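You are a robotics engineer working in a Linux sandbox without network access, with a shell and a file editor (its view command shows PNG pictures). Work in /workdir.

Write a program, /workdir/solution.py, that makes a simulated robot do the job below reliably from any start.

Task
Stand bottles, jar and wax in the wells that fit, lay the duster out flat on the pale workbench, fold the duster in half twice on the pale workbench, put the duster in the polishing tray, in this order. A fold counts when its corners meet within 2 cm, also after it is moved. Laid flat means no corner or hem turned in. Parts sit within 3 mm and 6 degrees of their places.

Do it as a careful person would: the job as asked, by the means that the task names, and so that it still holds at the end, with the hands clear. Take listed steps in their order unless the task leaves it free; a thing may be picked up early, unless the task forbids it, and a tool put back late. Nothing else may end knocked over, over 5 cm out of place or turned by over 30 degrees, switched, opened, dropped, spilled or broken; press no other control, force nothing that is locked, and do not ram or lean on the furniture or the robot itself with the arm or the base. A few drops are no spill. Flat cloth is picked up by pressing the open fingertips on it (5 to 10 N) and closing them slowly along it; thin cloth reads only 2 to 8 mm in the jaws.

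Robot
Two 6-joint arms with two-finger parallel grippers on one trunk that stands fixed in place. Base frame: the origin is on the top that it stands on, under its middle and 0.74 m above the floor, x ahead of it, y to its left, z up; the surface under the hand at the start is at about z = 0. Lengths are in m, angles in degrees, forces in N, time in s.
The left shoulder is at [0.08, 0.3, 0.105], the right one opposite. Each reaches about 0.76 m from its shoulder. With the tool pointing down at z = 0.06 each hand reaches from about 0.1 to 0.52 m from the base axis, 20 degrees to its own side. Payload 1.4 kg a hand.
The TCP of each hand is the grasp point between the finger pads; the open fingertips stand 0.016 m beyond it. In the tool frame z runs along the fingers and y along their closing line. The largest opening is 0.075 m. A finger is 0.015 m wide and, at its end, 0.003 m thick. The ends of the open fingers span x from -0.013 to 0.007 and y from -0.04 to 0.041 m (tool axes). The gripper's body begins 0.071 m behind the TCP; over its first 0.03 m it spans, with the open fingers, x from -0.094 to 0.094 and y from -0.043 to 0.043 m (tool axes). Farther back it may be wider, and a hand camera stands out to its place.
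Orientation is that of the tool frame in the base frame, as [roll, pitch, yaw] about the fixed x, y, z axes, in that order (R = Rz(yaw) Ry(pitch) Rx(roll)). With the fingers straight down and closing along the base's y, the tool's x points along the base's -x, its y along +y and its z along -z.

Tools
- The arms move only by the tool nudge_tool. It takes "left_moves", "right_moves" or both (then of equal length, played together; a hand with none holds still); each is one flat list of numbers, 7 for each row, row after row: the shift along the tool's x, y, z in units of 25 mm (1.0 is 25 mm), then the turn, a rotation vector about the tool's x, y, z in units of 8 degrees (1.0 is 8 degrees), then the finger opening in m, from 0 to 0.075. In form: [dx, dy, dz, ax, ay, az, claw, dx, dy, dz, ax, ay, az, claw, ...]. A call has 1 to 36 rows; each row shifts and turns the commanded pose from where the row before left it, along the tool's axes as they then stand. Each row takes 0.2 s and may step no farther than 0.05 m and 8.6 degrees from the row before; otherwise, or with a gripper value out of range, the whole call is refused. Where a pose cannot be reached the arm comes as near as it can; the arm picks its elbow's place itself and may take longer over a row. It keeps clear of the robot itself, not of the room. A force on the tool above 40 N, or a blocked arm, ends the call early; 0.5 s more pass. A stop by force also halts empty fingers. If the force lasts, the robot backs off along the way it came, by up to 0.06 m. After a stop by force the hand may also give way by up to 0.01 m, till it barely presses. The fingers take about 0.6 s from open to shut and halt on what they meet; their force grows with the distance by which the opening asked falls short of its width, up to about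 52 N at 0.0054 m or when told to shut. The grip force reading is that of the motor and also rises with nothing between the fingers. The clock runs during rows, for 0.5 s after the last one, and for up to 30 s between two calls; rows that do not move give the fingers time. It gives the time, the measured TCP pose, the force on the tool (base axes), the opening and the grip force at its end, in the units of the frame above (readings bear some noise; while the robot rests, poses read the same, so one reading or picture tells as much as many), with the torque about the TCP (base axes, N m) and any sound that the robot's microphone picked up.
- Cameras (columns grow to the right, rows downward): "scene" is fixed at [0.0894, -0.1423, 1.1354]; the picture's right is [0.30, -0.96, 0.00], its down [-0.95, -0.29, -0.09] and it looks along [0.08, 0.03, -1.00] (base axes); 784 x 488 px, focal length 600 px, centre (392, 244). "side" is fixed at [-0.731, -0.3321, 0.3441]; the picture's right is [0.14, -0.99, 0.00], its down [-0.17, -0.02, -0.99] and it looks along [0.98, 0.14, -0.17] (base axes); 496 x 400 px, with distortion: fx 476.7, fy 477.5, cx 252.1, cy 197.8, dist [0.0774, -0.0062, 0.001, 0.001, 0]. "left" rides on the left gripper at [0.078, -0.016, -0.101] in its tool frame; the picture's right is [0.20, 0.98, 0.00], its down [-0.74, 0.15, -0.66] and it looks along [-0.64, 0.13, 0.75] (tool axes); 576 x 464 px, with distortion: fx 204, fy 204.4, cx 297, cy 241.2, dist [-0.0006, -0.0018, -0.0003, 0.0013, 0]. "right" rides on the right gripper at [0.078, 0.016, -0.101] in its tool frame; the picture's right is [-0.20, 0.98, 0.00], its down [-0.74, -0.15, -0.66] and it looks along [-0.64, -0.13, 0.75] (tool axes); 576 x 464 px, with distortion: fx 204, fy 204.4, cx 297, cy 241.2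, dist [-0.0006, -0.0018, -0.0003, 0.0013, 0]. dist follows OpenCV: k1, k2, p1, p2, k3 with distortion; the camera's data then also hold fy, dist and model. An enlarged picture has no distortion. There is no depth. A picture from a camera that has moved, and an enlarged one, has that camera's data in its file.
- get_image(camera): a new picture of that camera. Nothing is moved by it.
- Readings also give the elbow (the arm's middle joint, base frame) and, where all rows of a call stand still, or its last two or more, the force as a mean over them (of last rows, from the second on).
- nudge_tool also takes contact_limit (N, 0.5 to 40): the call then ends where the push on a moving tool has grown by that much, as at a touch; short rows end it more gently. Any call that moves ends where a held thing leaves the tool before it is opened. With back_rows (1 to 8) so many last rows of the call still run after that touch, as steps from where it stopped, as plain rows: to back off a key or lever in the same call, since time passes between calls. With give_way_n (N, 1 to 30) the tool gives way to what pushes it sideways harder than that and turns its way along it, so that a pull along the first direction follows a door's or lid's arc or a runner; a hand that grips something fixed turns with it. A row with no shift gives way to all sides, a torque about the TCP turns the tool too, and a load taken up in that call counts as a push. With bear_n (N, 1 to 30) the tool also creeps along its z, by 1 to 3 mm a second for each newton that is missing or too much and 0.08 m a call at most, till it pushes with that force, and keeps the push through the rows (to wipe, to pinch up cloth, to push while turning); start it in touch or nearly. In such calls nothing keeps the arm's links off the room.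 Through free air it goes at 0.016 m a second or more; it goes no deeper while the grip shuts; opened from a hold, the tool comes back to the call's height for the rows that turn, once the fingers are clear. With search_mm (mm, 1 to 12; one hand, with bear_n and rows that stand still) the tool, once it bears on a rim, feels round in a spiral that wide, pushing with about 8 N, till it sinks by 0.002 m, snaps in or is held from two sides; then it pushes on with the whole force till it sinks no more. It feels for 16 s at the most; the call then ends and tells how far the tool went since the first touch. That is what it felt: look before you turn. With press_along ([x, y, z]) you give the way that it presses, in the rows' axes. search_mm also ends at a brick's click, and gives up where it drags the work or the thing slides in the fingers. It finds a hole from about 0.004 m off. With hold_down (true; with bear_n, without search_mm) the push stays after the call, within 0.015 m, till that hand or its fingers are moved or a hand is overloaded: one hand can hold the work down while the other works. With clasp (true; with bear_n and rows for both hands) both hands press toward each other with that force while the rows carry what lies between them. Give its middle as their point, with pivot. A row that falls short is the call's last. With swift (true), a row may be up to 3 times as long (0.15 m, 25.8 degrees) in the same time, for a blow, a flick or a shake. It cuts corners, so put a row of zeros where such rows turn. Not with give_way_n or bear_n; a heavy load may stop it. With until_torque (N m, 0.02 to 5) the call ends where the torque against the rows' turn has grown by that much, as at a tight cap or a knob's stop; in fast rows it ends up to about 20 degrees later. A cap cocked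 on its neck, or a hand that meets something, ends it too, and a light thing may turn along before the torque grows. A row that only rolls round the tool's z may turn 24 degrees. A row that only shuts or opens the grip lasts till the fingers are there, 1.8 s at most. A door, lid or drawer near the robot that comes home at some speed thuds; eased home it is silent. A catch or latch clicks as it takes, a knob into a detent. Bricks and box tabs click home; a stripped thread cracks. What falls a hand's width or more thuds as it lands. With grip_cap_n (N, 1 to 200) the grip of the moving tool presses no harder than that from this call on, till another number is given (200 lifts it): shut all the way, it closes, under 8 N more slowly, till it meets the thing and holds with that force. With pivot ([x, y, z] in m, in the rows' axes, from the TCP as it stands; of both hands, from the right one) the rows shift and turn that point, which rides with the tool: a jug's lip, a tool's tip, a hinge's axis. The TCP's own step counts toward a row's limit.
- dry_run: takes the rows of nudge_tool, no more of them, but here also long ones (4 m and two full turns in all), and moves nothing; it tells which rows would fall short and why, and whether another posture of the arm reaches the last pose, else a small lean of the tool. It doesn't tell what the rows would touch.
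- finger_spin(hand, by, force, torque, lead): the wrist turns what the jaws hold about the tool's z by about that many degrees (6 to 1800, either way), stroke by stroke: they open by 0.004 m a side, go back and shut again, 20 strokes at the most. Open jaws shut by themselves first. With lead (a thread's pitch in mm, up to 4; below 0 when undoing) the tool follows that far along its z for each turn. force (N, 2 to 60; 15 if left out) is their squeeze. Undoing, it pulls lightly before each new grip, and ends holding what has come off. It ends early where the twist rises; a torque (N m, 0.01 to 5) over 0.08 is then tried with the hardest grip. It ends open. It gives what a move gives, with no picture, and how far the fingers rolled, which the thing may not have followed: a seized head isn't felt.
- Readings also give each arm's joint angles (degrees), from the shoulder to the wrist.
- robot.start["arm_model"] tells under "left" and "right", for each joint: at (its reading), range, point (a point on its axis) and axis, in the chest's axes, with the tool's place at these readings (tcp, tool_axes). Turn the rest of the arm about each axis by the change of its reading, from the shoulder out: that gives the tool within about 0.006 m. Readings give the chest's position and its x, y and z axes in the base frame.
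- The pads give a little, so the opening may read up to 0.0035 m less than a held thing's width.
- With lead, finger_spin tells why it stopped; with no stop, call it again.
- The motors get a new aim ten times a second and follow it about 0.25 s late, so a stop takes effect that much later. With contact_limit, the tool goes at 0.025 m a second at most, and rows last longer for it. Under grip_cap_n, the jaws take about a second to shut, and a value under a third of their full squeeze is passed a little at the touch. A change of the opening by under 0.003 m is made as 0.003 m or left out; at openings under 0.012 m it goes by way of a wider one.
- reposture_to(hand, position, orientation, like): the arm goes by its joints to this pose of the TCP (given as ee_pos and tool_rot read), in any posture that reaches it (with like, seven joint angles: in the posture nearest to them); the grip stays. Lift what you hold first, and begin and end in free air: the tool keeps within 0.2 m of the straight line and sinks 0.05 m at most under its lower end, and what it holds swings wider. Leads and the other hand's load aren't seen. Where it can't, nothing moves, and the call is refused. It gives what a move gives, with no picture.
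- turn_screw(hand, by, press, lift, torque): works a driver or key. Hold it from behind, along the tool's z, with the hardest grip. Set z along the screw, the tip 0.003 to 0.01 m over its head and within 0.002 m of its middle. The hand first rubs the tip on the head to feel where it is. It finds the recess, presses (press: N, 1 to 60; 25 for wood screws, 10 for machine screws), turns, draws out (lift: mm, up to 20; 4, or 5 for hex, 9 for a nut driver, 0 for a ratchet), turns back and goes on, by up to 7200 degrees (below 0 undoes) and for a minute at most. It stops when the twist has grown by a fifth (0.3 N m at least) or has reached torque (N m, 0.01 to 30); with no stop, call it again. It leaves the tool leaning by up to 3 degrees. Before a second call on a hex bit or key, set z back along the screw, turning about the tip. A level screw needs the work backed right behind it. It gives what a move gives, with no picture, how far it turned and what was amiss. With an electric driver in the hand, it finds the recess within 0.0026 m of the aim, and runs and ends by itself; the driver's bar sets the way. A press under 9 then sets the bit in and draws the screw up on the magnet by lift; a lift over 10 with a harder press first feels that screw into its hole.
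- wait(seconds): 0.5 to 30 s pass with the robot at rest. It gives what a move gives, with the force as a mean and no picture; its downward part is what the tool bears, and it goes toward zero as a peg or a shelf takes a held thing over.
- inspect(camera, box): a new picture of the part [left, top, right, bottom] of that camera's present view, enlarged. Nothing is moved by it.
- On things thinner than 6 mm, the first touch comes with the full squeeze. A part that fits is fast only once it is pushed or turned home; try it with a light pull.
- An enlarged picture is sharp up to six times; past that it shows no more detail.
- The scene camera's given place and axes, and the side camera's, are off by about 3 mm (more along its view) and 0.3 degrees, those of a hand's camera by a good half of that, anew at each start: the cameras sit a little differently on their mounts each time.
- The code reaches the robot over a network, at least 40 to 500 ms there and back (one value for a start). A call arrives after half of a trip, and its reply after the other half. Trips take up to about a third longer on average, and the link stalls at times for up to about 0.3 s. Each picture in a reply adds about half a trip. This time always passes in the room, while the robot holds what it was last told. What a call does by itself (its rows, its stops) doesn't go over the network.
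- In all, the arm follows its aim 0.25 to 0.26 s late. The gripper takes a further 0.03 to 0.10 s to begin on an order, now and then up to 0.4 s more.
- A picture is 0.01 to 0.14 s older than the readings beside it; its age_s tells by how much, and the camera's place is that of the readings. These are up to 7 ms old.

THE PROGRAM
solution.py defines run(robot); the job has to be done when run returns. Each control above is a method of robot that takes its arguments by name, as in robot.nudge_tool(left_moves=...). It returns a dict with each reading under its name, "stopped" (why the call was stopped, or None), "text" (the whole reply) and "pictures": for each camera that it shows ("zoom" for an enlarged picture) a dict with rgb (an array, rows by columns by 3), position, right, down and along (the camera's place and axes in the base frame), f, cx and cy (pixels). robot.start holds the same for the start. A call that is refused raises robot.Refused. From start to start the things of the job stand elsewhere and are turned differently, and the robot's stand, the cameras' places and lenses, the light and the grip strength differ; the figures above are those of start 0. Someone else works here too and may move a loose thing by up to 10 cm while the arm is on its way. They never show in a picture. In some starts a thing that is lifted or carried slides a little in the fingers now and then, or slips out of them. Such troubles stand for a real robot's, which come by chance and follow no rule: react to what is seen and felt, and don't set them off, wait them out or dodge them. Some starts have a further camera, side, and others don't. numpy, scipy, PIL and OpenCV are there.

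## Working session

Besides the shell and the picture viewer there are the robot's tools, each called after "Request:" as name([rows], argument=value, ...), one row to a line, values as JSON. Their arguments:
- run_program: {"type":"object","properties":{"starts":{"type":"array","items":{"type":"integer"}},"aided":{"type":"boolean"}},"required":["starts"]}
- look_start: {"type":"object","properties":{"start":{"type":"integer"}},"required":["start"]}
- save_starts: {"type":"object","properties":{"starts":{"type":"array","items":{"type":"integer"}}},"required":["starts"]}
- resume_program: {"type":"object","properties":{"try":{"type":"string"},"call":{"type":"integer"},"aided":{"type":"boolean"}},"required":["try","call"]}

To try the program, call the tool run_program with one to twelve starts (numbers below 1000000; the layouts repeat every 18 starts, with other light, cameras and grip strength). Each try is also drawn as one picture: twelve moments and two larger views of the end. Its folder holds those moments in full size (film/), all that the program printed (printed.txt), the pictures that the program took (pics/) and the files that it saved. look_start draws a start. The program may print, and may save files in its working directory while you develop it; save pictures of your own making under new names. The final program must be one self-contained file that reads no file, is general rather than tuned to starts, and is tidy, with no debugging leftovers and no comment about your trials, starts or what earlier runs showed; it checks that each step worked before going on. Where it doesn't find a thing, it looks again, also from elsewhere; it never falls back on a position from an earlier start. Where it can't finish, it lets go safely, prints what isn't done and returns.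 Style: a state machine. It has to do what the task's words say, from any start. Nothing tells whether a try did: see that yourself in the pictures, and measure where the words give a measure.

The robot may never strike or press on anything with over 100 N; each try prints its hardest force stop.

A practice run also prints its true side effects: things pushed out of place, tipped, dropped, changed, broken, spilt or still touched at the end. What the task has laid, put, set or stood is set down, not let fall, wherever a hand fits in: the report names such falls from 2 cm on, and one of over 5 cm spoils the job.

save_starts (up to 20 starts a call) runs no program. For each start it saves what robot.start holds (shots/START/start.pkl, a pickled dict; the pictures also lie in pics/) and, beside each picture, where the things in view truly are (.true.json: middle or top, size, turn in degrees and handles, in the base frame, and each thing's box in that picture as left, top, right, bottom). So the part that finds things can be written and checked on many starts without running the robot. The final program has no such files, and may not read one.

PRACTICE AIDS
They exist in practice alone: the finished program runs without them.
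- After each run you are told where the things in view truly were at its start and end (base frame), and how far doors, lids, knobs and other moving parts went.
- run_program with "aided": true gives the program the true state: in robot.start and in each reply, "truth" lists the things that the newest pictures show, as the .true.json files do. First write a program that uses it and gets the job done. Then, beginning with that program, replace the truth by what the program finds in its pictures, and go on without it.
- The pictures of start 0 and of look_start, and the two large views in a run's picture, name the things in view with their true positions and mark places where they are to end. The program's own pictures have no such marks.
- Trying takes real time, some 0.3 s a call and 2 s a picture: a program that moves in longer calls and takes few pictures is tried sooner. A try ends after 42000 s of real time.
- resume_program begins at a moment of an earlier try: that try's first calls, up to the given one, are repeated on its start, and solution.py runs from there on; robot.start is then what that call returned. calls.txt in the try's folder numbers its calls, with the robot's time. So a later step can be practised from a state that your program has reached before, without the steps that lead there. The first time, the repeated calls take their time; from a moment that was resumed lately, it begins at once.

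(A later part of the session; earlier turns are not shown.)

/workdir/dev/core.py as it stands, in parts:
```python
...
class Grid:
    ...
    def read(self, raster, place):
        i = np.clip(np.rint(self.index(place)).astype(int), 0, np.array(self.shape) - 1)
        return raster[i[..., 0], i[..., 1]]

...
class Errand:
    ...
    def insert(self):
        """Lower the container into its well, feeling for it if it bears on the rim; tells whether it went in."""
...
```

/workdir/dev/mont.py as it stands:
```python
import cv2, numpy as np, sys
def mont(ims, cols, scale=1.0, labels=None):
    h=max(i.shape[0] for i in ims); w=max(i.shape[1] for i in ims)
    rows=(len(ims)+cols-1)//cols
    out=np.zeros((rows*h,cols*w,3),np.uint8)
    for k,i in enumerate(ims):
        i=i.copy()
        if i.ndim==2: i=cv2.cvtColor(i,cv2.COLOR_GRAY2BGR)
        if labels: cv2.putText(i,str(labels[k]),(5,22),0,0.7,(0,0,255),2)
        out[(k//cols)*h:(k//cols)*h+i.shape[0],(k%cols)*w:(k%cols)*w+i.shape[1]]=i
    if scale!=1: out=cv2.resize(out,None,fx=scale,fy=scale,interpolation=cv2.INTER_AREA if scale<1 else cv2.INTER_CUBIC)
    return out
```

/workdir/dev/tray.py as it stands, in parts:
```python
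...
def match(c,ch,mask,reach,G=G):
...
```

```bash
cd /workdir; ls runs | tail -14; cat dev/sq.py; python3 dev/sq.py 120 18,19,20,21 | cut -c1-190
```

```text
118_start9
119_start9
120_start18
120_start19
120_start20
120_start21
120_start23
120_start25
120_start26
120_start28
120_start32
120_start35
120_start40
120_start48
"""compact sequence of the cloth stages"""
import sys,re
run=sys.argv[1]
for s in sys.argv[2].split(','):
    out=[]; last=None
    for l in open(f'/workdir/runs/{run}_start{s}/log.txt'):
        m=re.match(r'(\d+) see (\S+) (\S+) top (\S+) share (\S+) (\S+) stray (\d+) whole (\d) (.*)',l)
        if m:
            C=eval(m[2]); g=eval(m[9]); t=f"{m[1]}:{m[5][1:] if m[5][0]=='0' else m[5]}"
            if float(m[5])>0.9: t+=f"{m[6]}s{m[7]}z{max(c[2] for c in C)}"
            elif state in('fold_again',): t+=f"{m[6]}s{m[7]}g{sorted(g)[:2]}".replace(' ','')
            elif state in('bring_tray','stow_duster','return_tray'): t+=f"{m[6]}s{m[7]}g{max(g)}"
            if m[8]=='0': t+='(part)'
            if t.split(':',1)[1]!=last: out.append(t)
            last=t.split(':',1)[1]
        m=re.match(r'\d+ == (\w+)',l)
        if m:
            state=m[1]
            if state not in('spread_duster','stand_containers','survey','calibrate'): out.append('<'+state.split('_')[0]+('2' if state=='fold_again' else '')+'>')
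        m=re.match(r'\d+ +(inward|outward) (True|False)? ?span (\S+)',l)
        if m: out.append({'True':'G','False':'i',None:'O'}[m[2]]+m[3][2:4])
        if re.match(r'\d+ toss',l): out.append('T')
        m=re.search(r"XX \w+\('(.*?)'\)",l)
        if m and state!='stand_containers': out.append('X('+' '.join(m[1].split()[1:4])+')')
    print('##',s,' '.join(out))
## 18 <park> <fetch> T i12 i17 i23 i26 i23 i23 O31 G34 O33 G33 O33
## 19 <park> <fetch> T X(pinch took no) i25 i23 i34 X(pinch took no) O33 X(pinch took no) X(pinch took no) X(pinch took no) G33 <fold> <fold2> <fold2> <fold2> i34 X(pinch took no) G33 G34
## 20 <park> <fetch> T G29 X(free way for) i24 O34 G33 <fold> <fold2> <fold2> <stow> <stow> X(fingers did not) <stow> X(fingers did not) <stow> <stow> X(fingers did not) <stow> <return> <par
## 21 <park> <fetch> T G31 X(pinch took no) O34 G33 <fold> <fold2> <fold2> <stow> <stow> <return> <park> <fetch> T i13 i18
```

```bash
cd /workdir; python3 - <<'EOF'
t=open('dev/sq.py').read()
t=t.replace("stray (\\d+) whole","stray (\\d+) \\S+ whole").replace("        if re.match(r'\\d+ toss',l): out.append('T')","        if re.match(r'\\d+ toss',l): out.append('T')\n        if re.match(r'\\d+ wipe',l): out.append('W')")
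open('dev/sq.py','w').write(t)
EOF
python3 dev/sq.py 120 18,19,20,21,23,25,26,28,32,35,40,48
```

```text
## 18 <park> <fetch> 209:.17 T 224:.21 i12 248:.25 i17 275:.52 i23 299:.59 i26 322:.57 i23 345:.58 i23 370:.79 O31 392:.66 G34 416:.95[355,349,347,338]s18z12 O33 440:.70 G33 462:.96[353,349,348,344]s24z9 W W O33
## 19 <park> <fetch> 200:.23 T 216:.28 X(pinch took no) 236:.33 i25 262:.72 i23 285:.66 i34 309:.74 X(pinch took no) O33 347:.42 X(pinch took no) X(pinch took no) 383:.41 X(pinch took no) 402:.42 G33 435:.99[353,350,352,353]s4z5 <fold> <fold2> 453:.50[174,356,176,354]s4g[4,4] <fold2> 464:.49[172,352,178,348]s4g[4,4] <fold2> 473:.49[172,357,177,343]s7g[4,4] 474:.49 i34 497:.75 X(pinch took no) 516:.72 G33 549:.89 G34
## 20 <park> <fetch> 194:.27 T 209:.24 G29 235:.41 X(free way for) i24 263:.83 O34 286:.66(part) G33 312:1.00[356,351,355,356]s4z1 <fold> 313:1.00[357,351,354,356]s4z1 <fold2> 330:.50[359,178,355,173]s5g[1,6] <fold2> 341:.50[176,352,176,354]s3g[1,6] <stow> 391:.25[175,178,181,176]s3g21 <stow> 399:.25[174,178,181,175]s3g21 X(fingers did not) <stow> 428:.25[166,179,184,174]s9g27 X(fingers did not) <stow> 455:.25[174,167,177,182]s5g31 <stow> 463:.25[174,167,179,185]s6g30 X(fingers did not) <stow> 490:.24[168,182,185,159]s10g40 <return> 518:.25[161,166,203,186]s14g55 <park> <fetch> 521:.24 T
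## 21 <park> <fetch> 209:.11 T 226:.30 G31 257:.94[319,352,358,346]s25z1 X(pinch took no) 277:.94[334,349,351,344]s7z1 O34 298:.72 G33 324:.99[352,351,354,351]s5z1 <fold> <fold2> 342:.50[355,176,352,176]s4g[1,2] <fold2> 350:.49[353,175,350,178]s4g[2,2] <stow> 402:.25[177,174,174,176]s3g26 <stow> 411:.25[178,174,173,176]s4g25 <return> 439:.23[165,171,162,176]s8g23 <park> <fetch> 442:.22 T 460:.31 i13 483:.36 i18
## 23 <park> <fetch> 199:.13 T X(free way for) <fetch> T 220:.26 X(pinch took no) i30 264:.45 X(free way for) i26 291:.75 O34 313:.44 G31 346:.98[352,352,352,347]s5z2 <fold> 347:.98[352,352,351,347]s5z2 <fold2> 363:.49[171,354,171,353]s5g[11,36] <fold2> 374:.46[173,341,176,314]s9g[11,34] 375:.46 G35 410:.56 G34 442:.58 i33 465:.88 G34 X(pinch took no)
## 25 <park> <fetch> 190:.15 T 207:.19 G29 233:.90 i27 257:.74 X(pinch took no) 276:.73 O28 300:.59 X(pinch took no) 318:.58 G28 344:.83 O32 366:.49 G32 391:.93[354,327,344,345]s17z12 W 404:.95[354,340,345,341]s14z12 W 417:.95[354,340,344,342]s14z12 W 428:.95[353,340,345,341]s14z12 O34 451:.73 G34 477:.98[347,351,350,353]s9z10 <fold> 478:.98[347,351,350,353]s8z10 <fold2> 495:.50[176,357,173,353]s5g[6,8] <fold2> 506:.49[176,350,176,350]s6g[6,9] <fold2> 522:.50[179,355,172,353]s6g[5,9] <fold2> 530:.49[175,355,176,347]s6g[5,8] <stow> 581:.25[176,192,176,169]s17g27
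## 26 <park> <fetch> 197:.18 T 215:.26 i23 242:.64 i21 266:.65 X(pinch took no) 288:.66 i28 313:.80 O34 335:.61 G33 360:.98[352,355,351,348]s6z4 <fold> <fold2> 378:.50[356,173,357,177]s4g[2,9] <fold2> 387:.49[352,171,354,178]s5g[3,9] X(fingers did not) <fold2> 419:.49[172,354,177,356]s5g[2,7] <fold2> 427:.49[172,350,178,355]s5g[3,8] <stow> 476:.25[177,176,181,175]s4g8 <stow> 486:.25[175,177,180,176]s4g9 <return> 513:.25[164,194,191,161]s18g35 <park>
## 28 <park> <fetch> 210:.17(part) T X(pinch took no) <fetch> 229:.19(part) T X(pinch took no) <fetch> 248:.20(part) T 263:.31 G30 292:.72 i24 316:.71 i26 341:.75 O30 363:.65 G29 389:.93[346,355,355,320]s24z1 W 399:.97[350,350,352,352]s33z1 G28 423:.98[350,350,355,351]s7z8 <fold> 424:.98[350,350,356,351]s7z8 <fold2> 442:.50[179,353,174,356]s5g[4,6] <fold2> 453:.50[178,351,177,353]s6g[5,7] X(fingers did not) <fold2> 484:.50[180,354,174,355]s6g[7,7] <fold2> 494:.50[179,351,176,353]s5g[7,7] X(fingers did not) <fold2> 526:.50[180,356,174,355]s6g[7,7] <fold2> 535:.50[179,352,176,353]s6g[6,6] X(fingers did not) <fold2> 569:.50[181,352,174,356]s6g[4,8] X(fingers did not) <fold2> 601:.50[179,358,175,355]s6g[3,8] <fold2> 609:.50[178,352,177,353]s6g[3,7] X(fingers did not) <fold2> 641:.50[180,353,175,355]s6g[3,7] <stow> 688:.26[177,182,180,177]s8g237 <stow> 698:.25[177,180,178,176]s9g236 <return> 729:.26[168,186,182,197]s19g239 <park>
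## 32 <park> <fetch> 223:.23 T 241:.16 i21 267:.27 i26 G28 314:.87 G26 341:.96[338,347,354,351]s16z20 W 350:.96[339,346,353,352]s7z16 O33 372:.77 G33 396:.97[353,349,347,353]s7z11 <fold> 397:.97[352,348,347,353]s7z11 <fold2> 414:.49[352,172,354,173]s5g[4,8] <fold2> 426:.45[352,187,346,145]s23g[5,8] 431:.45 G33 457:.52 i34 481:.89 O34 504:.76 G34
## 35 <park> <fetch> 190:.16 T 208:.25 i20 232:.24 i31 260:.48 i30 286:.82 G34 O33 334:.72 G32 358:.91[343,335,352,322]s13z3 O33 380:.71 G33 404:.97[344,350,351,352]s5z5 O32 426:.72 G32 451:.93[344,355,353,322]s15z4 G30 478:.95[341,353,353,339]s8z4 W 492:.96[345,355,351,338]s5z4 G28
## 40 <park> <fetch> 218:.08 T 233:.26 i17 257:.54 X(pinch took no) 276:.55 X(pinch took no) 296:.57 i28 321:.50 X(pinch took no) 341:.49 X(pinch took no) G34 385:.59 i34 407:.89 G34 431:.96[351,346,350,343]s10z4 W W O30 479:.69 G32 502:.98[354,356,350,344]s5z5 G30 531:.85 G27
## 48 <park> <fetch> 190:.15 T 205:.21 G31 235:.29 G27 260:.76 O34 282:.67 G33 307:.93[347,354,351,317]s8z3 O32 328:.74 G33 353:.89 G30 378:.94[341,350,347,341]s18z1 W W G33 431:.97[353,351,344,353]s15z3 W W G33 478:.97[353,351,343,353]s15z3 W 490:.97[353,351,343,353]s14z3 W O32 525:.73 G33
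```

```bash
cd /workdir; for s in 19 23 32; do echo "## $s"; awk '/== fold_once/{p=1} p{print} /== spread_duster/{if(p)exit}' runs/120_start$s/log.txt | grep -v "==" | cut -c1-210; done; cat > dev/om.py <<'EOF'
"""montage of named pictures: run s:pattern ..."""
import sys,glob,os; sys.path.insert(0,'/workdir/dev')
from mont import *
run,cols,h=sys.argv[1],int(sys.argv[2]),int(sys.argv[3]); fs=[];labs=[]
for a in sys.argv[4:]:
    s,ps=a.split(':')
    for p in ps.split(','):
        if '-' in p:
            k=p[0]; lo,hi=map(int,p[1:].split('-')); got=[f for f in sorted(glob.glob(f'/workdir/runs/{run}_start{s}/{k}*.png')) if lo<=int(os.path.basename(f)[1:5])<=hi]
        else: got=sorted(glob.glob(f'/workdir/runs/{run}_start{s}/{p[0]}{int(p[1:]):04d}*.png'))
        fs+=got; labs+=[s+':'+os.path.basename(f)[:-4] for f in got]
ims=[cv2.imread(f) for f in fs]; ims=[cv2.resize(i,(int(i.shape[1]*h/i.shape[0]),h),interpolation=cv2.INTER_AREA) for i in ims]
cv2.imwrite('/workdir/view/m.png',mont(ims,cols,1,labs)); print(len(fs))
EOF
python3 dev/om.py 120 5 300 19:o453,o464,o473 23:o346,o363,o374 32:o397,o414,o426
```

```text
## 19
436 see [[457,-166,5],[100,-159,1],[105,196,1],[461,190,1]] 0.99 top 0.005 share 0.99 [353,350,352,353] stray 4 [2,2,4,1] whole 1 [357, 504, 356, 355, 502, 356]
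436 take [('l', '[277,176]', -90, 0, 'c2:172'), ('r', '[274,-145]', 89, 0, 'c1:174')]
446   widths [0.0017, 0.0017]
453 see [[381,-155,5],[383,-154,1],[384,205,1],[383,201,2]] 0.5 top 0.006 share 0.50 [174,356,176,354] stray 4 [1,2,4,1] whole 1 [4, 360, 356, 359, 355, 4]
453 push [('[291,25]', '[-7,152]', -90, 0)]
464 see [[339,-25,5],[341,-24,1],[399,327,1],[398,323,2]] 0.51 top 0.006 share 0.49 [172,352,178,348] stray 4 [0,3,4,1] whole 1 [4, 357, 352, 355, 351, 4]
464 push [('[279,165]', '[34,22]', -90, 0)]
473 see [[367,-5,5],[369,-3,1],[423,352,1],[422,348,2]] 0.51 top 0.007 share 0.49 [172,357,177,343] stray 7 [0,3,7,1] whole 1 [4, 361, 357, 359, 354, 4]
## 23
347 see [[488,-146,1],[131,-128,1],[148,219,1],[498,208,2]] 1.0 top 0.008 share 0.98 [352,352,351,347] stray 5 [2,4,3,3] whole 1 [357, 498, 354, 347, 497, 350]
347 take [('l', '[316,191]', -91, 0, 'c2:169'), ('r', '[308,-128]', 88, 0, 'c1:176')]
356   widths [0.002, 0.002]
363 see [[379,-150,1],[380,-139,1],[351,179,16],[377,205,16]] 0.5 top 0.02 share 0.49 [171,354,171,353] stray 5 [3,5,1,2] whole 1 [11, 330, 355, 319, 344, 36]
363 push [('[292,24]', '[-8,156]', -90, 0)]
374 see [[358,-6,2],[360,5,1],[369,305,16],[372,336,1]] 0.47 top 0.023 share 0.46 [173,341,176,314] stray 9 [0,4,9,2] whole 1 [11, 311, 342, 300, 331, 34]
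## 32
397 see [[139,-146,1],[492,-133,2],[484,217,1],[134,204,11]] 0.98 top 0.011 share 0.97 [352,348,347,353] stray 7 [6,1,0,7] whole 1 [353, 500, 350, 350, 491, 350]
397 take [('l', '[312,199]', -89, 0, 'c2:173'), ('r', '[316,-120]', 90, 0, 'c1:176')]
407   widths [0.0022, 0.0018]
414 see [[372,-155,3],[375,-152,4],[372,202,6],[372,195,1]] 0.5 top 0.015 share 0.49 [352,172,354,173] stray 5 [1,2,3,4] whole 1 [4, 357, 350, 354, 347, 8]
414 push [('[291,24]', '[-7,152]', -90, 0)]
426 see [[365,-9,3],[368,-5,4],[368,344,5],[368,337,1]] 0.51 top 0.014 share 0.45 [352,187,346,145] stray 23 [1,4,8,23] whole 1 [5, 353, 346, 349, 342, 8]
9
```

View /workdir/view/m.png

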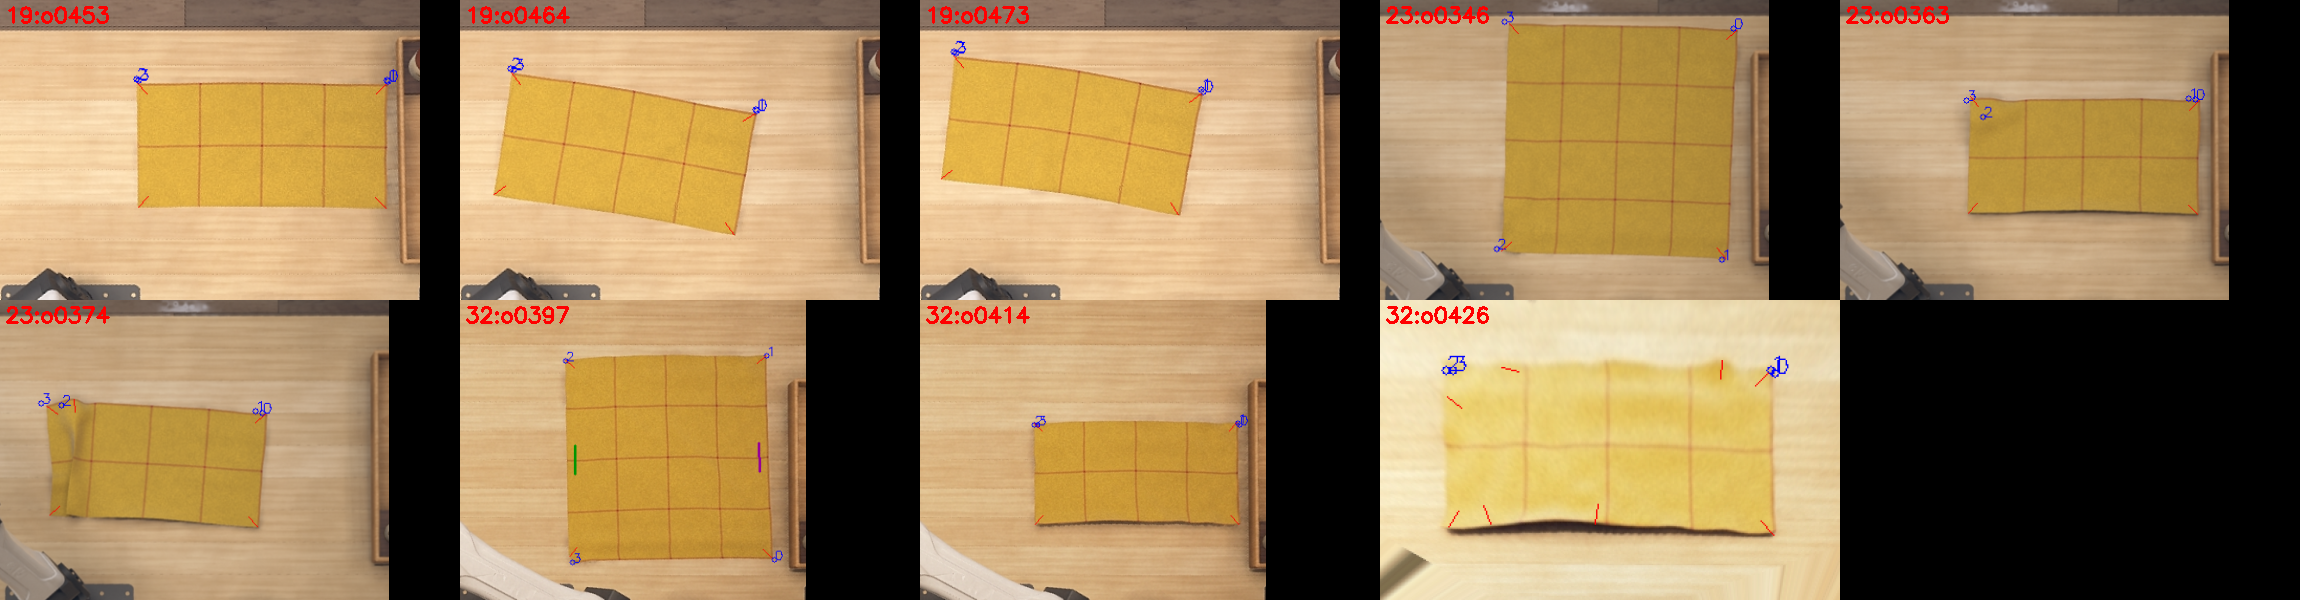

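```bash
cd /workdir; for s in 20 21 25 26; do echo "## $s"; awk '/== fold_again/{p=1} p{print} /== (park_tray|spread_duster)/{if(p)exit}' runs/120_start$s/log.txt | grep -v "==\|wells\| top \[" | sed 's/np.float64//g; s/ top [0-9.]* share [0-9.]*//; s/whole 1//' | cut -c1-200; done
```

```text
## 20
330 see [[373,213,1],[377,-145,1],[377,-144,2],[373,207,2]] 0.52 [359,178,355,173] stray 5 [1,4,3,2]  [358, 357, 6, 1, 352, 351]
330 push [('[294,26]', '[-15,150]', -90, 0)]
341 see [[361,352,1],[360,-1,1],[359,-1,2],[361,346,2]] 0.52 [176,352,176,354] stray 3 [2,3,3,0]  [353, 353, 6, 1, 347, 347]
352   tunnel [308,-17] corner [353,-17] h 12 outer [367,-6] [[362,347,1],[352,-7,1],[346,-8,1],[362,341,2]]
359     in [0.0747, 0.0289] [357,12,16] [[363,343,1],[360,8,14],[358,-4,33],[363,337,2]]
365     shut [0.075, 0.0018] [357,5,18] [[363,342,1],[357,4,22],[354,-14,33],[363,337,2]]
374   lying True [198,-21] 1.4 expected [191,-8] [[363,342,1],[358,4,25],[354,-15,36],[363,336,2]]
381   hem [0.0022, 0.0018] ['[212,9,9]', '[356,5,21]'] [[356,335,1],[356,4,25],[353,-15,36],[356,329,2]] [331, 351, 6, 22, 325, 345]
383   raised [0.002, 0.0018] ['[211,-170,147]', '[357,-176,160]'] [[375,75,1],[355,-169,172],[348,-173,191],[375,69,2]] [298, 313, 6, 20, 293, 308]
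384   lying True [381,69] -1.7 expected [364,70] [[375,75,1],[355,-169,172],[348,-173,191],[375,69,2]]
386   laid [0.002, 0.002] ['[227,41,9]', '[372,45,15]'] [[369,91,1],[373,51,24],[369,50,44],[370,85,2]] [46, 59, 6, 20, 40, 54]
388   released [0.019, 0.0189] ['[227,103,50]', '[377,106,55]'] [[373,103,1],[373,83,10],[376,99,2],[373,97,1]] [21, 5, 5, 18, 16, 3]
391 see [[373,103,1],[373,83,10],[376,99,2],[373,97,1]] 0.27 [175,178,181,176] stray 3 [2,3,2,3]  [21, 5, 5, 18, 16, 3]
391 push [('[284,17]', '[44,82]', 0, 0)]
399 see [[409,178,1],[409,158,9],[413,174,2],[409,172,1]] 0.27 [174,178,181,175] stray 3 [2,2,3,2]  [21, 5, 6, 17, 16, 4]
414     in [0.075, 0.0396] [313,43,21] [[409,173,1],[409,154,9],[412,169,2],[409,168,1]]
420     shut [0.075, 0.0017] [307,32,17] [[409,174,1],[408,148,14],[413,169,2],[408,168,1]]
423   XX Setback('the fingers did not get all layers') < bite < take_fold < draw_into_tray < stow_duster
428 see [[405,178,1],[407,153,12],[410,174,2],[405,173,1]] 0.26 [166,179,184,174] stray 9 [2,5,6,4]  [27, 6, 5, 23, 22, 5]
441     in [0.075, 0.0394] [322,40,20] [[405,175,1],[407,149,11],[409,171,2],[405,169,1]]
447     shut [0.075, 0.0017] [318,28,16] [[405,174,1],[406,144,15],[411,169,2],[406,168,1]]
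450   XX Setback('the fingers did not get all layers') < bite < take_fold < draw_into_tray < stow_duster
455 see [[397,172,1],[402,143,12],[404,167,2],[398,166,1]] 0.26 [174,167,177,182] stray 5 [2,3,3,5]  [31, 8, 6, 26, 25, 6]
455 push [('[324,73]', '[-8,27]', 0, 0)]
463 see [[389,191,1],[393,163,12],[395,186,2],[390,185,1]] 0.27 [174,167,179,185] stray 6 [3,2,3,6]  [30, 7, 6, 25, 24, 5]
476     in [0.075, 0.0395] [321,42,20] [[389,186,1],[394,158,12],[396,182,2],[390,180,1]]
482     shut [0.075, 0.0018] [318,29,18] [[392,183,1],[396,151,14],[400,175,2],[393,177,1]]
485   XX Setback('the fingers did not get all layers') < bite < take_fold < draw_into_tray < stow_duster
490 see [[392,183,1],[397,144,12],[399,173,3],[393,177,1]] 0.25 [168,182,185,159] stray 10 [4,10,9,3]  [40, 12, 6, 30, 35, 7]
503     in [0.075, 0.0396] [324,41,20] [[393,180,1],[399,141,11],[400,169,3],[394,174,1]]
509     shut [0.075, 0.0032] [320,27,18] [[393,176,1],[398,134,13],[400,164,3],[394,170,1]]
512   laid [0.075, 0.0031] ['[324,76,74]', '[317,-341,21]'] [[389,-196,7],[396,-235,20],[397,-208,9],[390,-203,8]] [41, 14, 7, 29, 34, 8]
514   released [0.075, 0.0192] ['[324,76,74]', '[318,-371,85]'] [[389,-196,7],[393,-251,16],[396,-211,9],[391,-202,8]] [55, 16, 6, 40, 49, 10]
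518 see [[389,-196,7],[393,-251,16],[396,-211,9],[391,-202,8]] 0.25 [161,166,203,186] stray 14 [4,0,14,11]  [55, 16, 6, 40, 49, 10]
## 21
342 see [[382,210,1],[386,-147,1],[385,-146,2],[383,208,1]] 0.52 [355,176,352,176] stray 4 [2,1,4,2]  [357, 356, 2, 1, 355, 354]
342 push [('[290,25]', '[-10,150]', -90, 0)]
350 see [[372,352,1],[375,-2,1],[374,0,2],[373,350,1]] 0.49 [353,175,350,178] stray 4 [3,2,4,4]  [354, 352, 2, 2, 352, 350]
361   tunnel [308,-21] corner [348,-20] h 16 outer [369,-6] [[374,343,1],[358,-11,1],[356,-11,2],[375,342,1]]
369     in [0.075, 0.0288] [358,9,18] [[374,343,1],[373,9,1],[375,-8,21],[375,341,1]]
375     shut [0.075, 0.0021] [358,1,20] [[375,341,1],[369,18,15],[372,-12,33],[376,339,1]]
382   lying True [197,-25] 2.2 expected [194,-8] [[375,340,1],[371,18,16],[373,-12,34],[376,339,1]]
388    ! stopped in row 28 (left hand): the held thing left the tool; the commanded pose is now the measured one
392   hem [0.0017, 0.0021] ['[211,12,10]', '[358,1,20]'] [[372,337,1],[370,18,16],[368,-10,32],[372,335,1]] [319, 348, 2, 32, 317, 346]
394   raised [0.0017, 0.0021] ['[209,-169,145]', '[357,-175,161]'] [[393,77,1],[370,-166,152],[364,-172,181],[394,75,1]] [287, 308, 2, 30, 285, 307]
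395   lying True [388,70] -1.2 expected [365,70] [[393,77,1],[370,-166,152],[364,-172,181],[394,75,1]]
397   laid [0.0017, 0.0021] ['[232,43,8]', '[379,46,14]'] [[390,95,1],[391,52,4],[388,51,34],[390,93,8]] [43, 55, 7, 30, 41, 49]
399   released [0.0191, 0.0193] ['[229,102,52]', '[384,106,54]'] [[392,108,1],[385,91,20],[386,102,3],[392,106,1]] [26, 8, 2, 20, 25, 7]
402 see [[392,108,1],[385,91,20],[386,102,3],[392,106,1]] 0.27 [177,174,174,176] stray 3 [2,3,2,3]  [26, 8, 2, 20, 25, 7]
402 push [('[291,21]', '[33,76]', 0, 0)]
411 see [[417,181,1],[410,164,19],[410,175,3],[417,179,1]] 0.26 [178,174,173,176] stray 4 [3,4,1,2]  [25, 9, 2, 19, 24, 8]
424     in [0.075, 0.0399] [318,44,18] [[417,178,1],[411,160,19],[411,172,3],[418,176,1]]
430     shut [0.075, 0.0059] [313,30,16] [[415,174,1],[409,153,20],[409,168,3],[416,172,1]]
433   laid [0.075, 0.0059] ['[316,78,74]', '[312,-346,19]'] [[408,-204,7],[408,-221,24],[405,-212,9],[409,-207,8]] [24, 8, 3, 17, 21, 6]
435   released [0.075, 0.0189] ['[316,78,75]', '[318,-374,86]'] [[403,-251,7],[403,-267,24],[400,-259,9],[404,-254,8]] [23, 8, 3, 17, 20, 6]
439 see [[403,-251,7],[403,-267,24],[400,-259,9],[404,-254,8]] 0.23 [165,171,162,176] stray 8 [3,7,1,3]  [23, 8, 3, 17, 20, 6]
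## 25
495 see [[391,202,1],[389,197,8],[388,-155,5],[388,-150,1]] 0.5 [176,357,173,353] stray 5 [1,5,3,1]  [8, 357, 352, 352, 347, 6]
495 push [('[291,22]', '[-9,156]', -90, 0)]
506 see [[393,339,1],[390,334,8],[365,-13,5],[365,-8,1]] 0.51 [176,350,176,350] stray 6 [1,6,3,2]  [9, 353, 348, 347, 342, 6]
517   tunnel [298,-18] corner [346,-22] h 4 outer [356,-14] [[394,332,1],[392,326,7],[360,-18,5],[359,-13,1]]
519   XX Setback("the corner's two layers did not stand up") < scoop < take_end < fold_strip < fold_again
522 see [[394,331,1],[391,325,7],[364,-25,5],[365,-21,1]] 0.51 [179,355,172,353] stray 6 [3,6,2,0]  [9, 357, 353, 351, 347, 5]
522 push [('[280,158]', '[14,26]', -90, 0)]
530 see [[402,350,1],[400,345,8],[371,-6,5],[372,-2,1]] 0.51 [175,355,176,347] stray 6 [1,6,6,1]  [8, 357, 353, 352, 348, 5]
542   tunnel [305,-6] corner [348,-11] h 8 outer [363,-7] [[405,344,1],[402,337,7],[362,-7,4],[364,-3,1]]
549     in [0.0745, 0.0289] [355,17,19] [[405,340,1],[402,333,7],[367,-13,25],[370,-10,20]]
555     shut [0.0748, 0.0019] [354,9,18] [[406,338,1],[403,331,7],[365,-17,34],[368,-12,30]]
562   lying True [185,-9] -6.3 expected [189,13] [[406,336,1],[403,329,7],[370,-15,37],[372,-10,33]]
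567    ! stopped in row 30 (left hand): the held thing left the tool; the commanded pose is now the measured one
571   hem [0.0019, 0.0019] ['[199,22,11]', '[347,8,20]'] [[398,327,1],[395,320,7],[363,-16,37],[365,-11,33]] [9, 346, 341, 338, 333, 6]
573   raised [0.0019, 0.0019] ['[199,-171,148]', '[348,-175,161]'] [[393,68,1],[390,60,7],[359,-180,190],[362,-179,186]] [10, 313, 310, 303, 299, 5]
574   lying True [378,67] -2.2 expected [357,70] [[393,68,1],[390,60,7],[359,-180,190],[362,-179,186]]
576   laid [0.0016, 0.0019] ['[217,43,8]', '[363,41,14]'] [[394,87,1],[392,80,7],[380,39,43],[382,39,38]] [9, 65, 61, 55, 52, 5]
578   released [0.0192, 0.0186] ['[218,103,52]', '[369,104,54]'] [[396,107,1],[393,101,8],[382,124,1],[375,111,19]] [9, 22, 27, 26, 23, 23]
581 see [[396,107,1],[393,101,8],[382,124,1],[375,111,19]] 0.26 [176,192,176,169] stray 17 [2,4,17,2]  [9, 22, 27, 26, 23, 23]
## 26
378 see [[379,208,1],[378,206,1],[382,-151,1],[381,-142,5]] 0.51 [356,173,357,177] stray 4 [3,1,3,4]  [2, 359, 350, 357, 348, 9]
378 push [('[295,26]', '[-16,151]', -90, 0)]
387 see [[364,352,1],[363,349,1],[368,-5,1],[367,4,5]] 0.51 [352,171,354,178] stray 5 [4,1,3,5]  [3, 357, 348, 354, 345, 9]
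398   tunnel [315,-12] corner [359,-11] h 8 outer [370,-5] [[366,347,1],[365,344,1],[362,-7,1],[360,-1,2]]
399    ! the right wrist leant on something, up to 23 N
400    ! the right wrist leant on something, up to 38 N | hardest press of base, trunk or arm so far: 38 N | stopped in row 2 (right hand): the arm was blocked (hand on something outside); the command
401    ! hardest press of base, trunk or arm so far: 38 N
402    ! hardest press of base, trunk or arm so far: 38 N
403    ! hardest press of base, trunk or arm so far: 38 N
404    ! hardest press of base, trunk or arm so far: 38 N
405     in [0.0746, 0.0289] [351,16,16] [[368,342,1],[367,339,1],[382,5,1],[379,10,5]]
406    ! hardest press of base, trunk or arm so far: 38 N
407    ! hardest press of base, trunk or arm so far: 38 N
408    ! hardest press of base, trunk or arm so far: 38 N
409    ! hardest press of base, trunk or arm so far: 38 N
410    ! hardest press of base, trunk or arm so far: 38 N
411     shut [0.0749, 0.0] [353,8,15] [[368,342,1],[367,339,1],[375,-11,1],[374,-3,6]]
413    ! hardest press of base, trunk or arm so far: 38 N
414    ! hardest press of base, trunk or arm so far: 38 N
414   XX Setback('the fingers did not get all layers') < bite < scoop < take_end < fold_strip < fold_again
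415    ! hardest press of base, trunk or arm so far: 38 N
416    ! hardest press of base, trunk or arm so far: 38 N
417    ! hardest press of base, trunk or arm so far: 38 N
418    ! hardest press of base, trunk or arm so far: 38 N
419 see [[380,314,1],[379,312,1],[372,-46,1],[373,-39,4]] 0.52 [172,354,177,356] stray 5 [5,1,4,3]  [2, 360, 353, 358, 351, 7]
419 push [('[290,135]', '[-4,43]', -90, 0)]
420    ! hardest press of base, trunk or arm so far: 38 N
421    ! hardest press of base, trunk or arm so far: 38 N
422    ! hardest press of base, trunk or arm so far: 38 N
423    ! hardest press of base, trunk or arm so far: 38 N
424    ! hardest press of base, trunk or arm so far: 38 N
425    ! hardest press of base, trunk or arm so far: 38 N
426    ! hardest press of base, trunk or arm so far: 38 N
427 see [[380,347,1],[379,344,1],[370,-7,1],[371,0,5]] 0.51 [172,350,178,355] stray 5 [5,1,4,4]  [3, 354, 347, 351, 344, 8]
428    ! hardest press of base, trunk or arm so far: 38 N
429    ! hardest press of base, trunk or arm so far: 38 N
430    ! hardest press of base, trunk or arm so far: 38 N
431    ! hardest press of base, trunk or arm so far: 38 N
432    ! hardest press of base, trunk or arm so far: 38 N
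433    ! hardest press of base, trunk or arm so far: 38 N
434    ! hardest press of base, trunk or arm so far: 38 N
435    ! hardest press of base, trunk or arm so far: 38 N
436   tunnel [316,-12] corner [357,-12] h 10 outer [371,-5] [[381,342,1],[380,340,1],[360,-8,1],[362,-2,1]]
437    ! hardest press of base, trunk or arm so far: 38 N
438    ! hardest press of base, trunk or arm so far: 38 N
439    ! hardest press of base, trunk or arm so far: 38 N
440    ! hardest press of base, trunk or arm so far: 38 N
441    ! hardest press of base, trunk or arm so far: 38 N
442    ! hardest press of base, trunk or arm so far: 38 N
443     in [0.0745, 0.03] [361,18,16] [[381,340,1],[380,337,1],[356,-13,21],[369,-10,21]]
444    ! hardest press of base, trunk or arm so far: 38 N
445    ! hardest press of base, trunk or arm so far: 38 N
446    ! hardest press of base, trunk or arm so far: 38 N
447    ! hardest press of base, trunk or arm so far: 38 N
448    ! hardest press of base, trunk or arm so far: 38 N
449     shut [0.0746, 0.0021] [361,10,18] [[382,337,1],[381,335,1],[357,-13,32],[367,-13,33]]
451    ! hardest press of base, trunk or arm so far: 38 N
452    ! hardest press of base, trunk or arm so far: 38 N
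453    ! hardest press of base, trunk or arm so far: 38 N
454    ! hardest press of base, trunk or arm so far: 38 N
455    ! hardest press of base, trunk or arm so far: 38 N
456    ! hardest press of base, trunk or arm so far: 38 N
457    ! hardest press of base, trunk or arm so far: 38 N
458   lying True [199,-22] 1.1 expected [198,-5] [[383,336,1],[381,335,1],[359,-13,36],[369,-12,36]]
459    ! hardest press of base, trunk or arm so far: 38 N
460    ! hardest press of base, trunk or arm so far: 38 N
461    ! hardest press of base, trunk or arm so far: 38 N
462    ! hardest press of base, trunk or arm so far: 38 N
463    ! hardest press of base, trunk or arm so far: 38 N
464    ! hardest press of base, trunk or arm so far: 38 N
465   hem [0.0021, 0.0021] ['[211,10,10]', '[361,10,21]'] [[377,331,1],[376,329,1],[359,-13,36],[369,-12,36]] [2, 346, 344, 344, 342, 10]
466    ! hardest press of base, trunk or arm so far: 38 N
467   raised [0.0021, 0.0021] ['[211,-171,148]', '[363,-176,161]'] [[396,60,1],[395,59,1],[355,-178,190],[365,-178,189]] [1, 306, 304, 305, 303, 10]
468   lying True [397,58] -1.4 expected [367,70] [[396,60,1],[395,59,1],[355,-178,190],[365,-178,189]]
469    ! hardest press of base, trunk or arm so far: 38 N
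470   laid [0.0021, 0.0022] ['[240,30,7]', '[389,32,15]'] [[393,74,2],[391,74,1],[386,32,44],[396,33,41]] [2, 59, 56, 60, 57, 10]
471    ! hardest press of base, trunk or arm so far: 38 N
472   released [0.0191, 0.0191] ['[239,89,49]', '[391,93,54]'] [[394,93,2],[393,92,1],[391,88,4],[399,90,2]] [1, 6, 5, 5, 6, 8]
473    ! hardest press of base, trunk or arm so far: 38 N
474    ! hardest press of base, trunk or arm so far: 38 N
475    ! hardest press of base, trunk or arm so far: 38 N
476 see [[394,93,2],[393,92,1],[391,88,4],[399,90,2]] 0.27 [177,176,181,175] stray 4 [3,3,4,3]  [1, 6, 5, 5, 6, 8]
476 push [('[306,6]', '[-57,92]', 0, 0)]
477    ! hardest press of base, trunk or arm so far: 38 N
478    ! hardest press of base, trunk or arm so far: 38 N
479    ! hardest press of base, trunk or arm so far: 38 N
480    ! hardest press of base, trunk or arm so far: 38 N
481    ! hardest press of base, trunk or arm so far: 38 N
482    ! hardest press of base, trunk or arm so far: 38 N
483    ! hardest press of base, trunk or arm so far: 38 N
484    ! hardest press of base, trunk or arm so far: 38 N
485    ! hardest press of base, trunk or arm so far: 38 N
486 see [[340,179,2],[338,178,1],[337,173,5],[345,176,2]] 0.27 [175,177,180,176] stray 4 [2,3,4,3]  [2, 7, 5, 6, 7, 9]
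487    ! hardest press of base, trunk or arm so far: 38 N
488    ! hardest press of base, trunk or arm so far: 38 N
489    ! hardest press of base, trunk or arm so far: 38 N
490    ! hardest press of base, trunk or arm so far: 38 N
491    ! hardest press of base, trunk or arm so far: 38 N
492    ! hardest press of base, trunk or arm so far: 38 N
493    ! hardest press of base, trunk or arm so far: 38 N
494    ! hardest press of base, trunk or arm so far: 38 N
495    ! hardest press of base, trunk or arm so far: 38 N
496    ! hardest press of base, trunk or arm so far: 38 N
497    ! hardest press of base, trunk or arm so far: 38 N
498     in [0.0747, 0.0398] [252,43,20] [[341,173,2],[340,172,1],[340,167,5],[346,170,2]]
499    ! hardest press of base, trunk or arm so far: 38 N
500    ! hardest press of base, trunk or arm so far: 38 N
501    ! hardest press of base, trunk or arm so far: 38 N
502    ! hardest press of base, trunk or arm so far: 38 N
503    ! hardest press of base, trunk or arm so far: 38 N
504     shut [0.0747, 0.0025] [250,29,16] [[342,168,2],[341,167,1],[342,161,5],[348,165,2]]
506    ! hardest press of base, trunk or arm so far: 38 N
507   laid [0.0747, 0.0025] ['[251,78,73]', '[249,-345,13]'] [[328,-204,9],[325,-183,7],[338,-218,12],[336,-212,9]] [21, 17, 11, 37, 31, 7]
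508    ! hardest press of base, trunk or arm so far: 38 N
509   released [0.0747, 0.0192] ['[251,78,73]', '[246,-375,80]'] [[329,-202,9],[325,-182,7],[339,-214,12],[336,-209,8]] [20, 15, 9, 35, 29, 7]
510    ! hardest press of base, trunk or arm so far: 38 N
511    ! hardest press of base, trunk or arm so far: 38 N
513 see [[329,-202,9],[325,-182,7],[339,-214,12],[336,-209,8]] 0.25 [164,194,191,161] stray 18 [2,4,18,9]  [20, 15, 9, 35, 29, 7]
```

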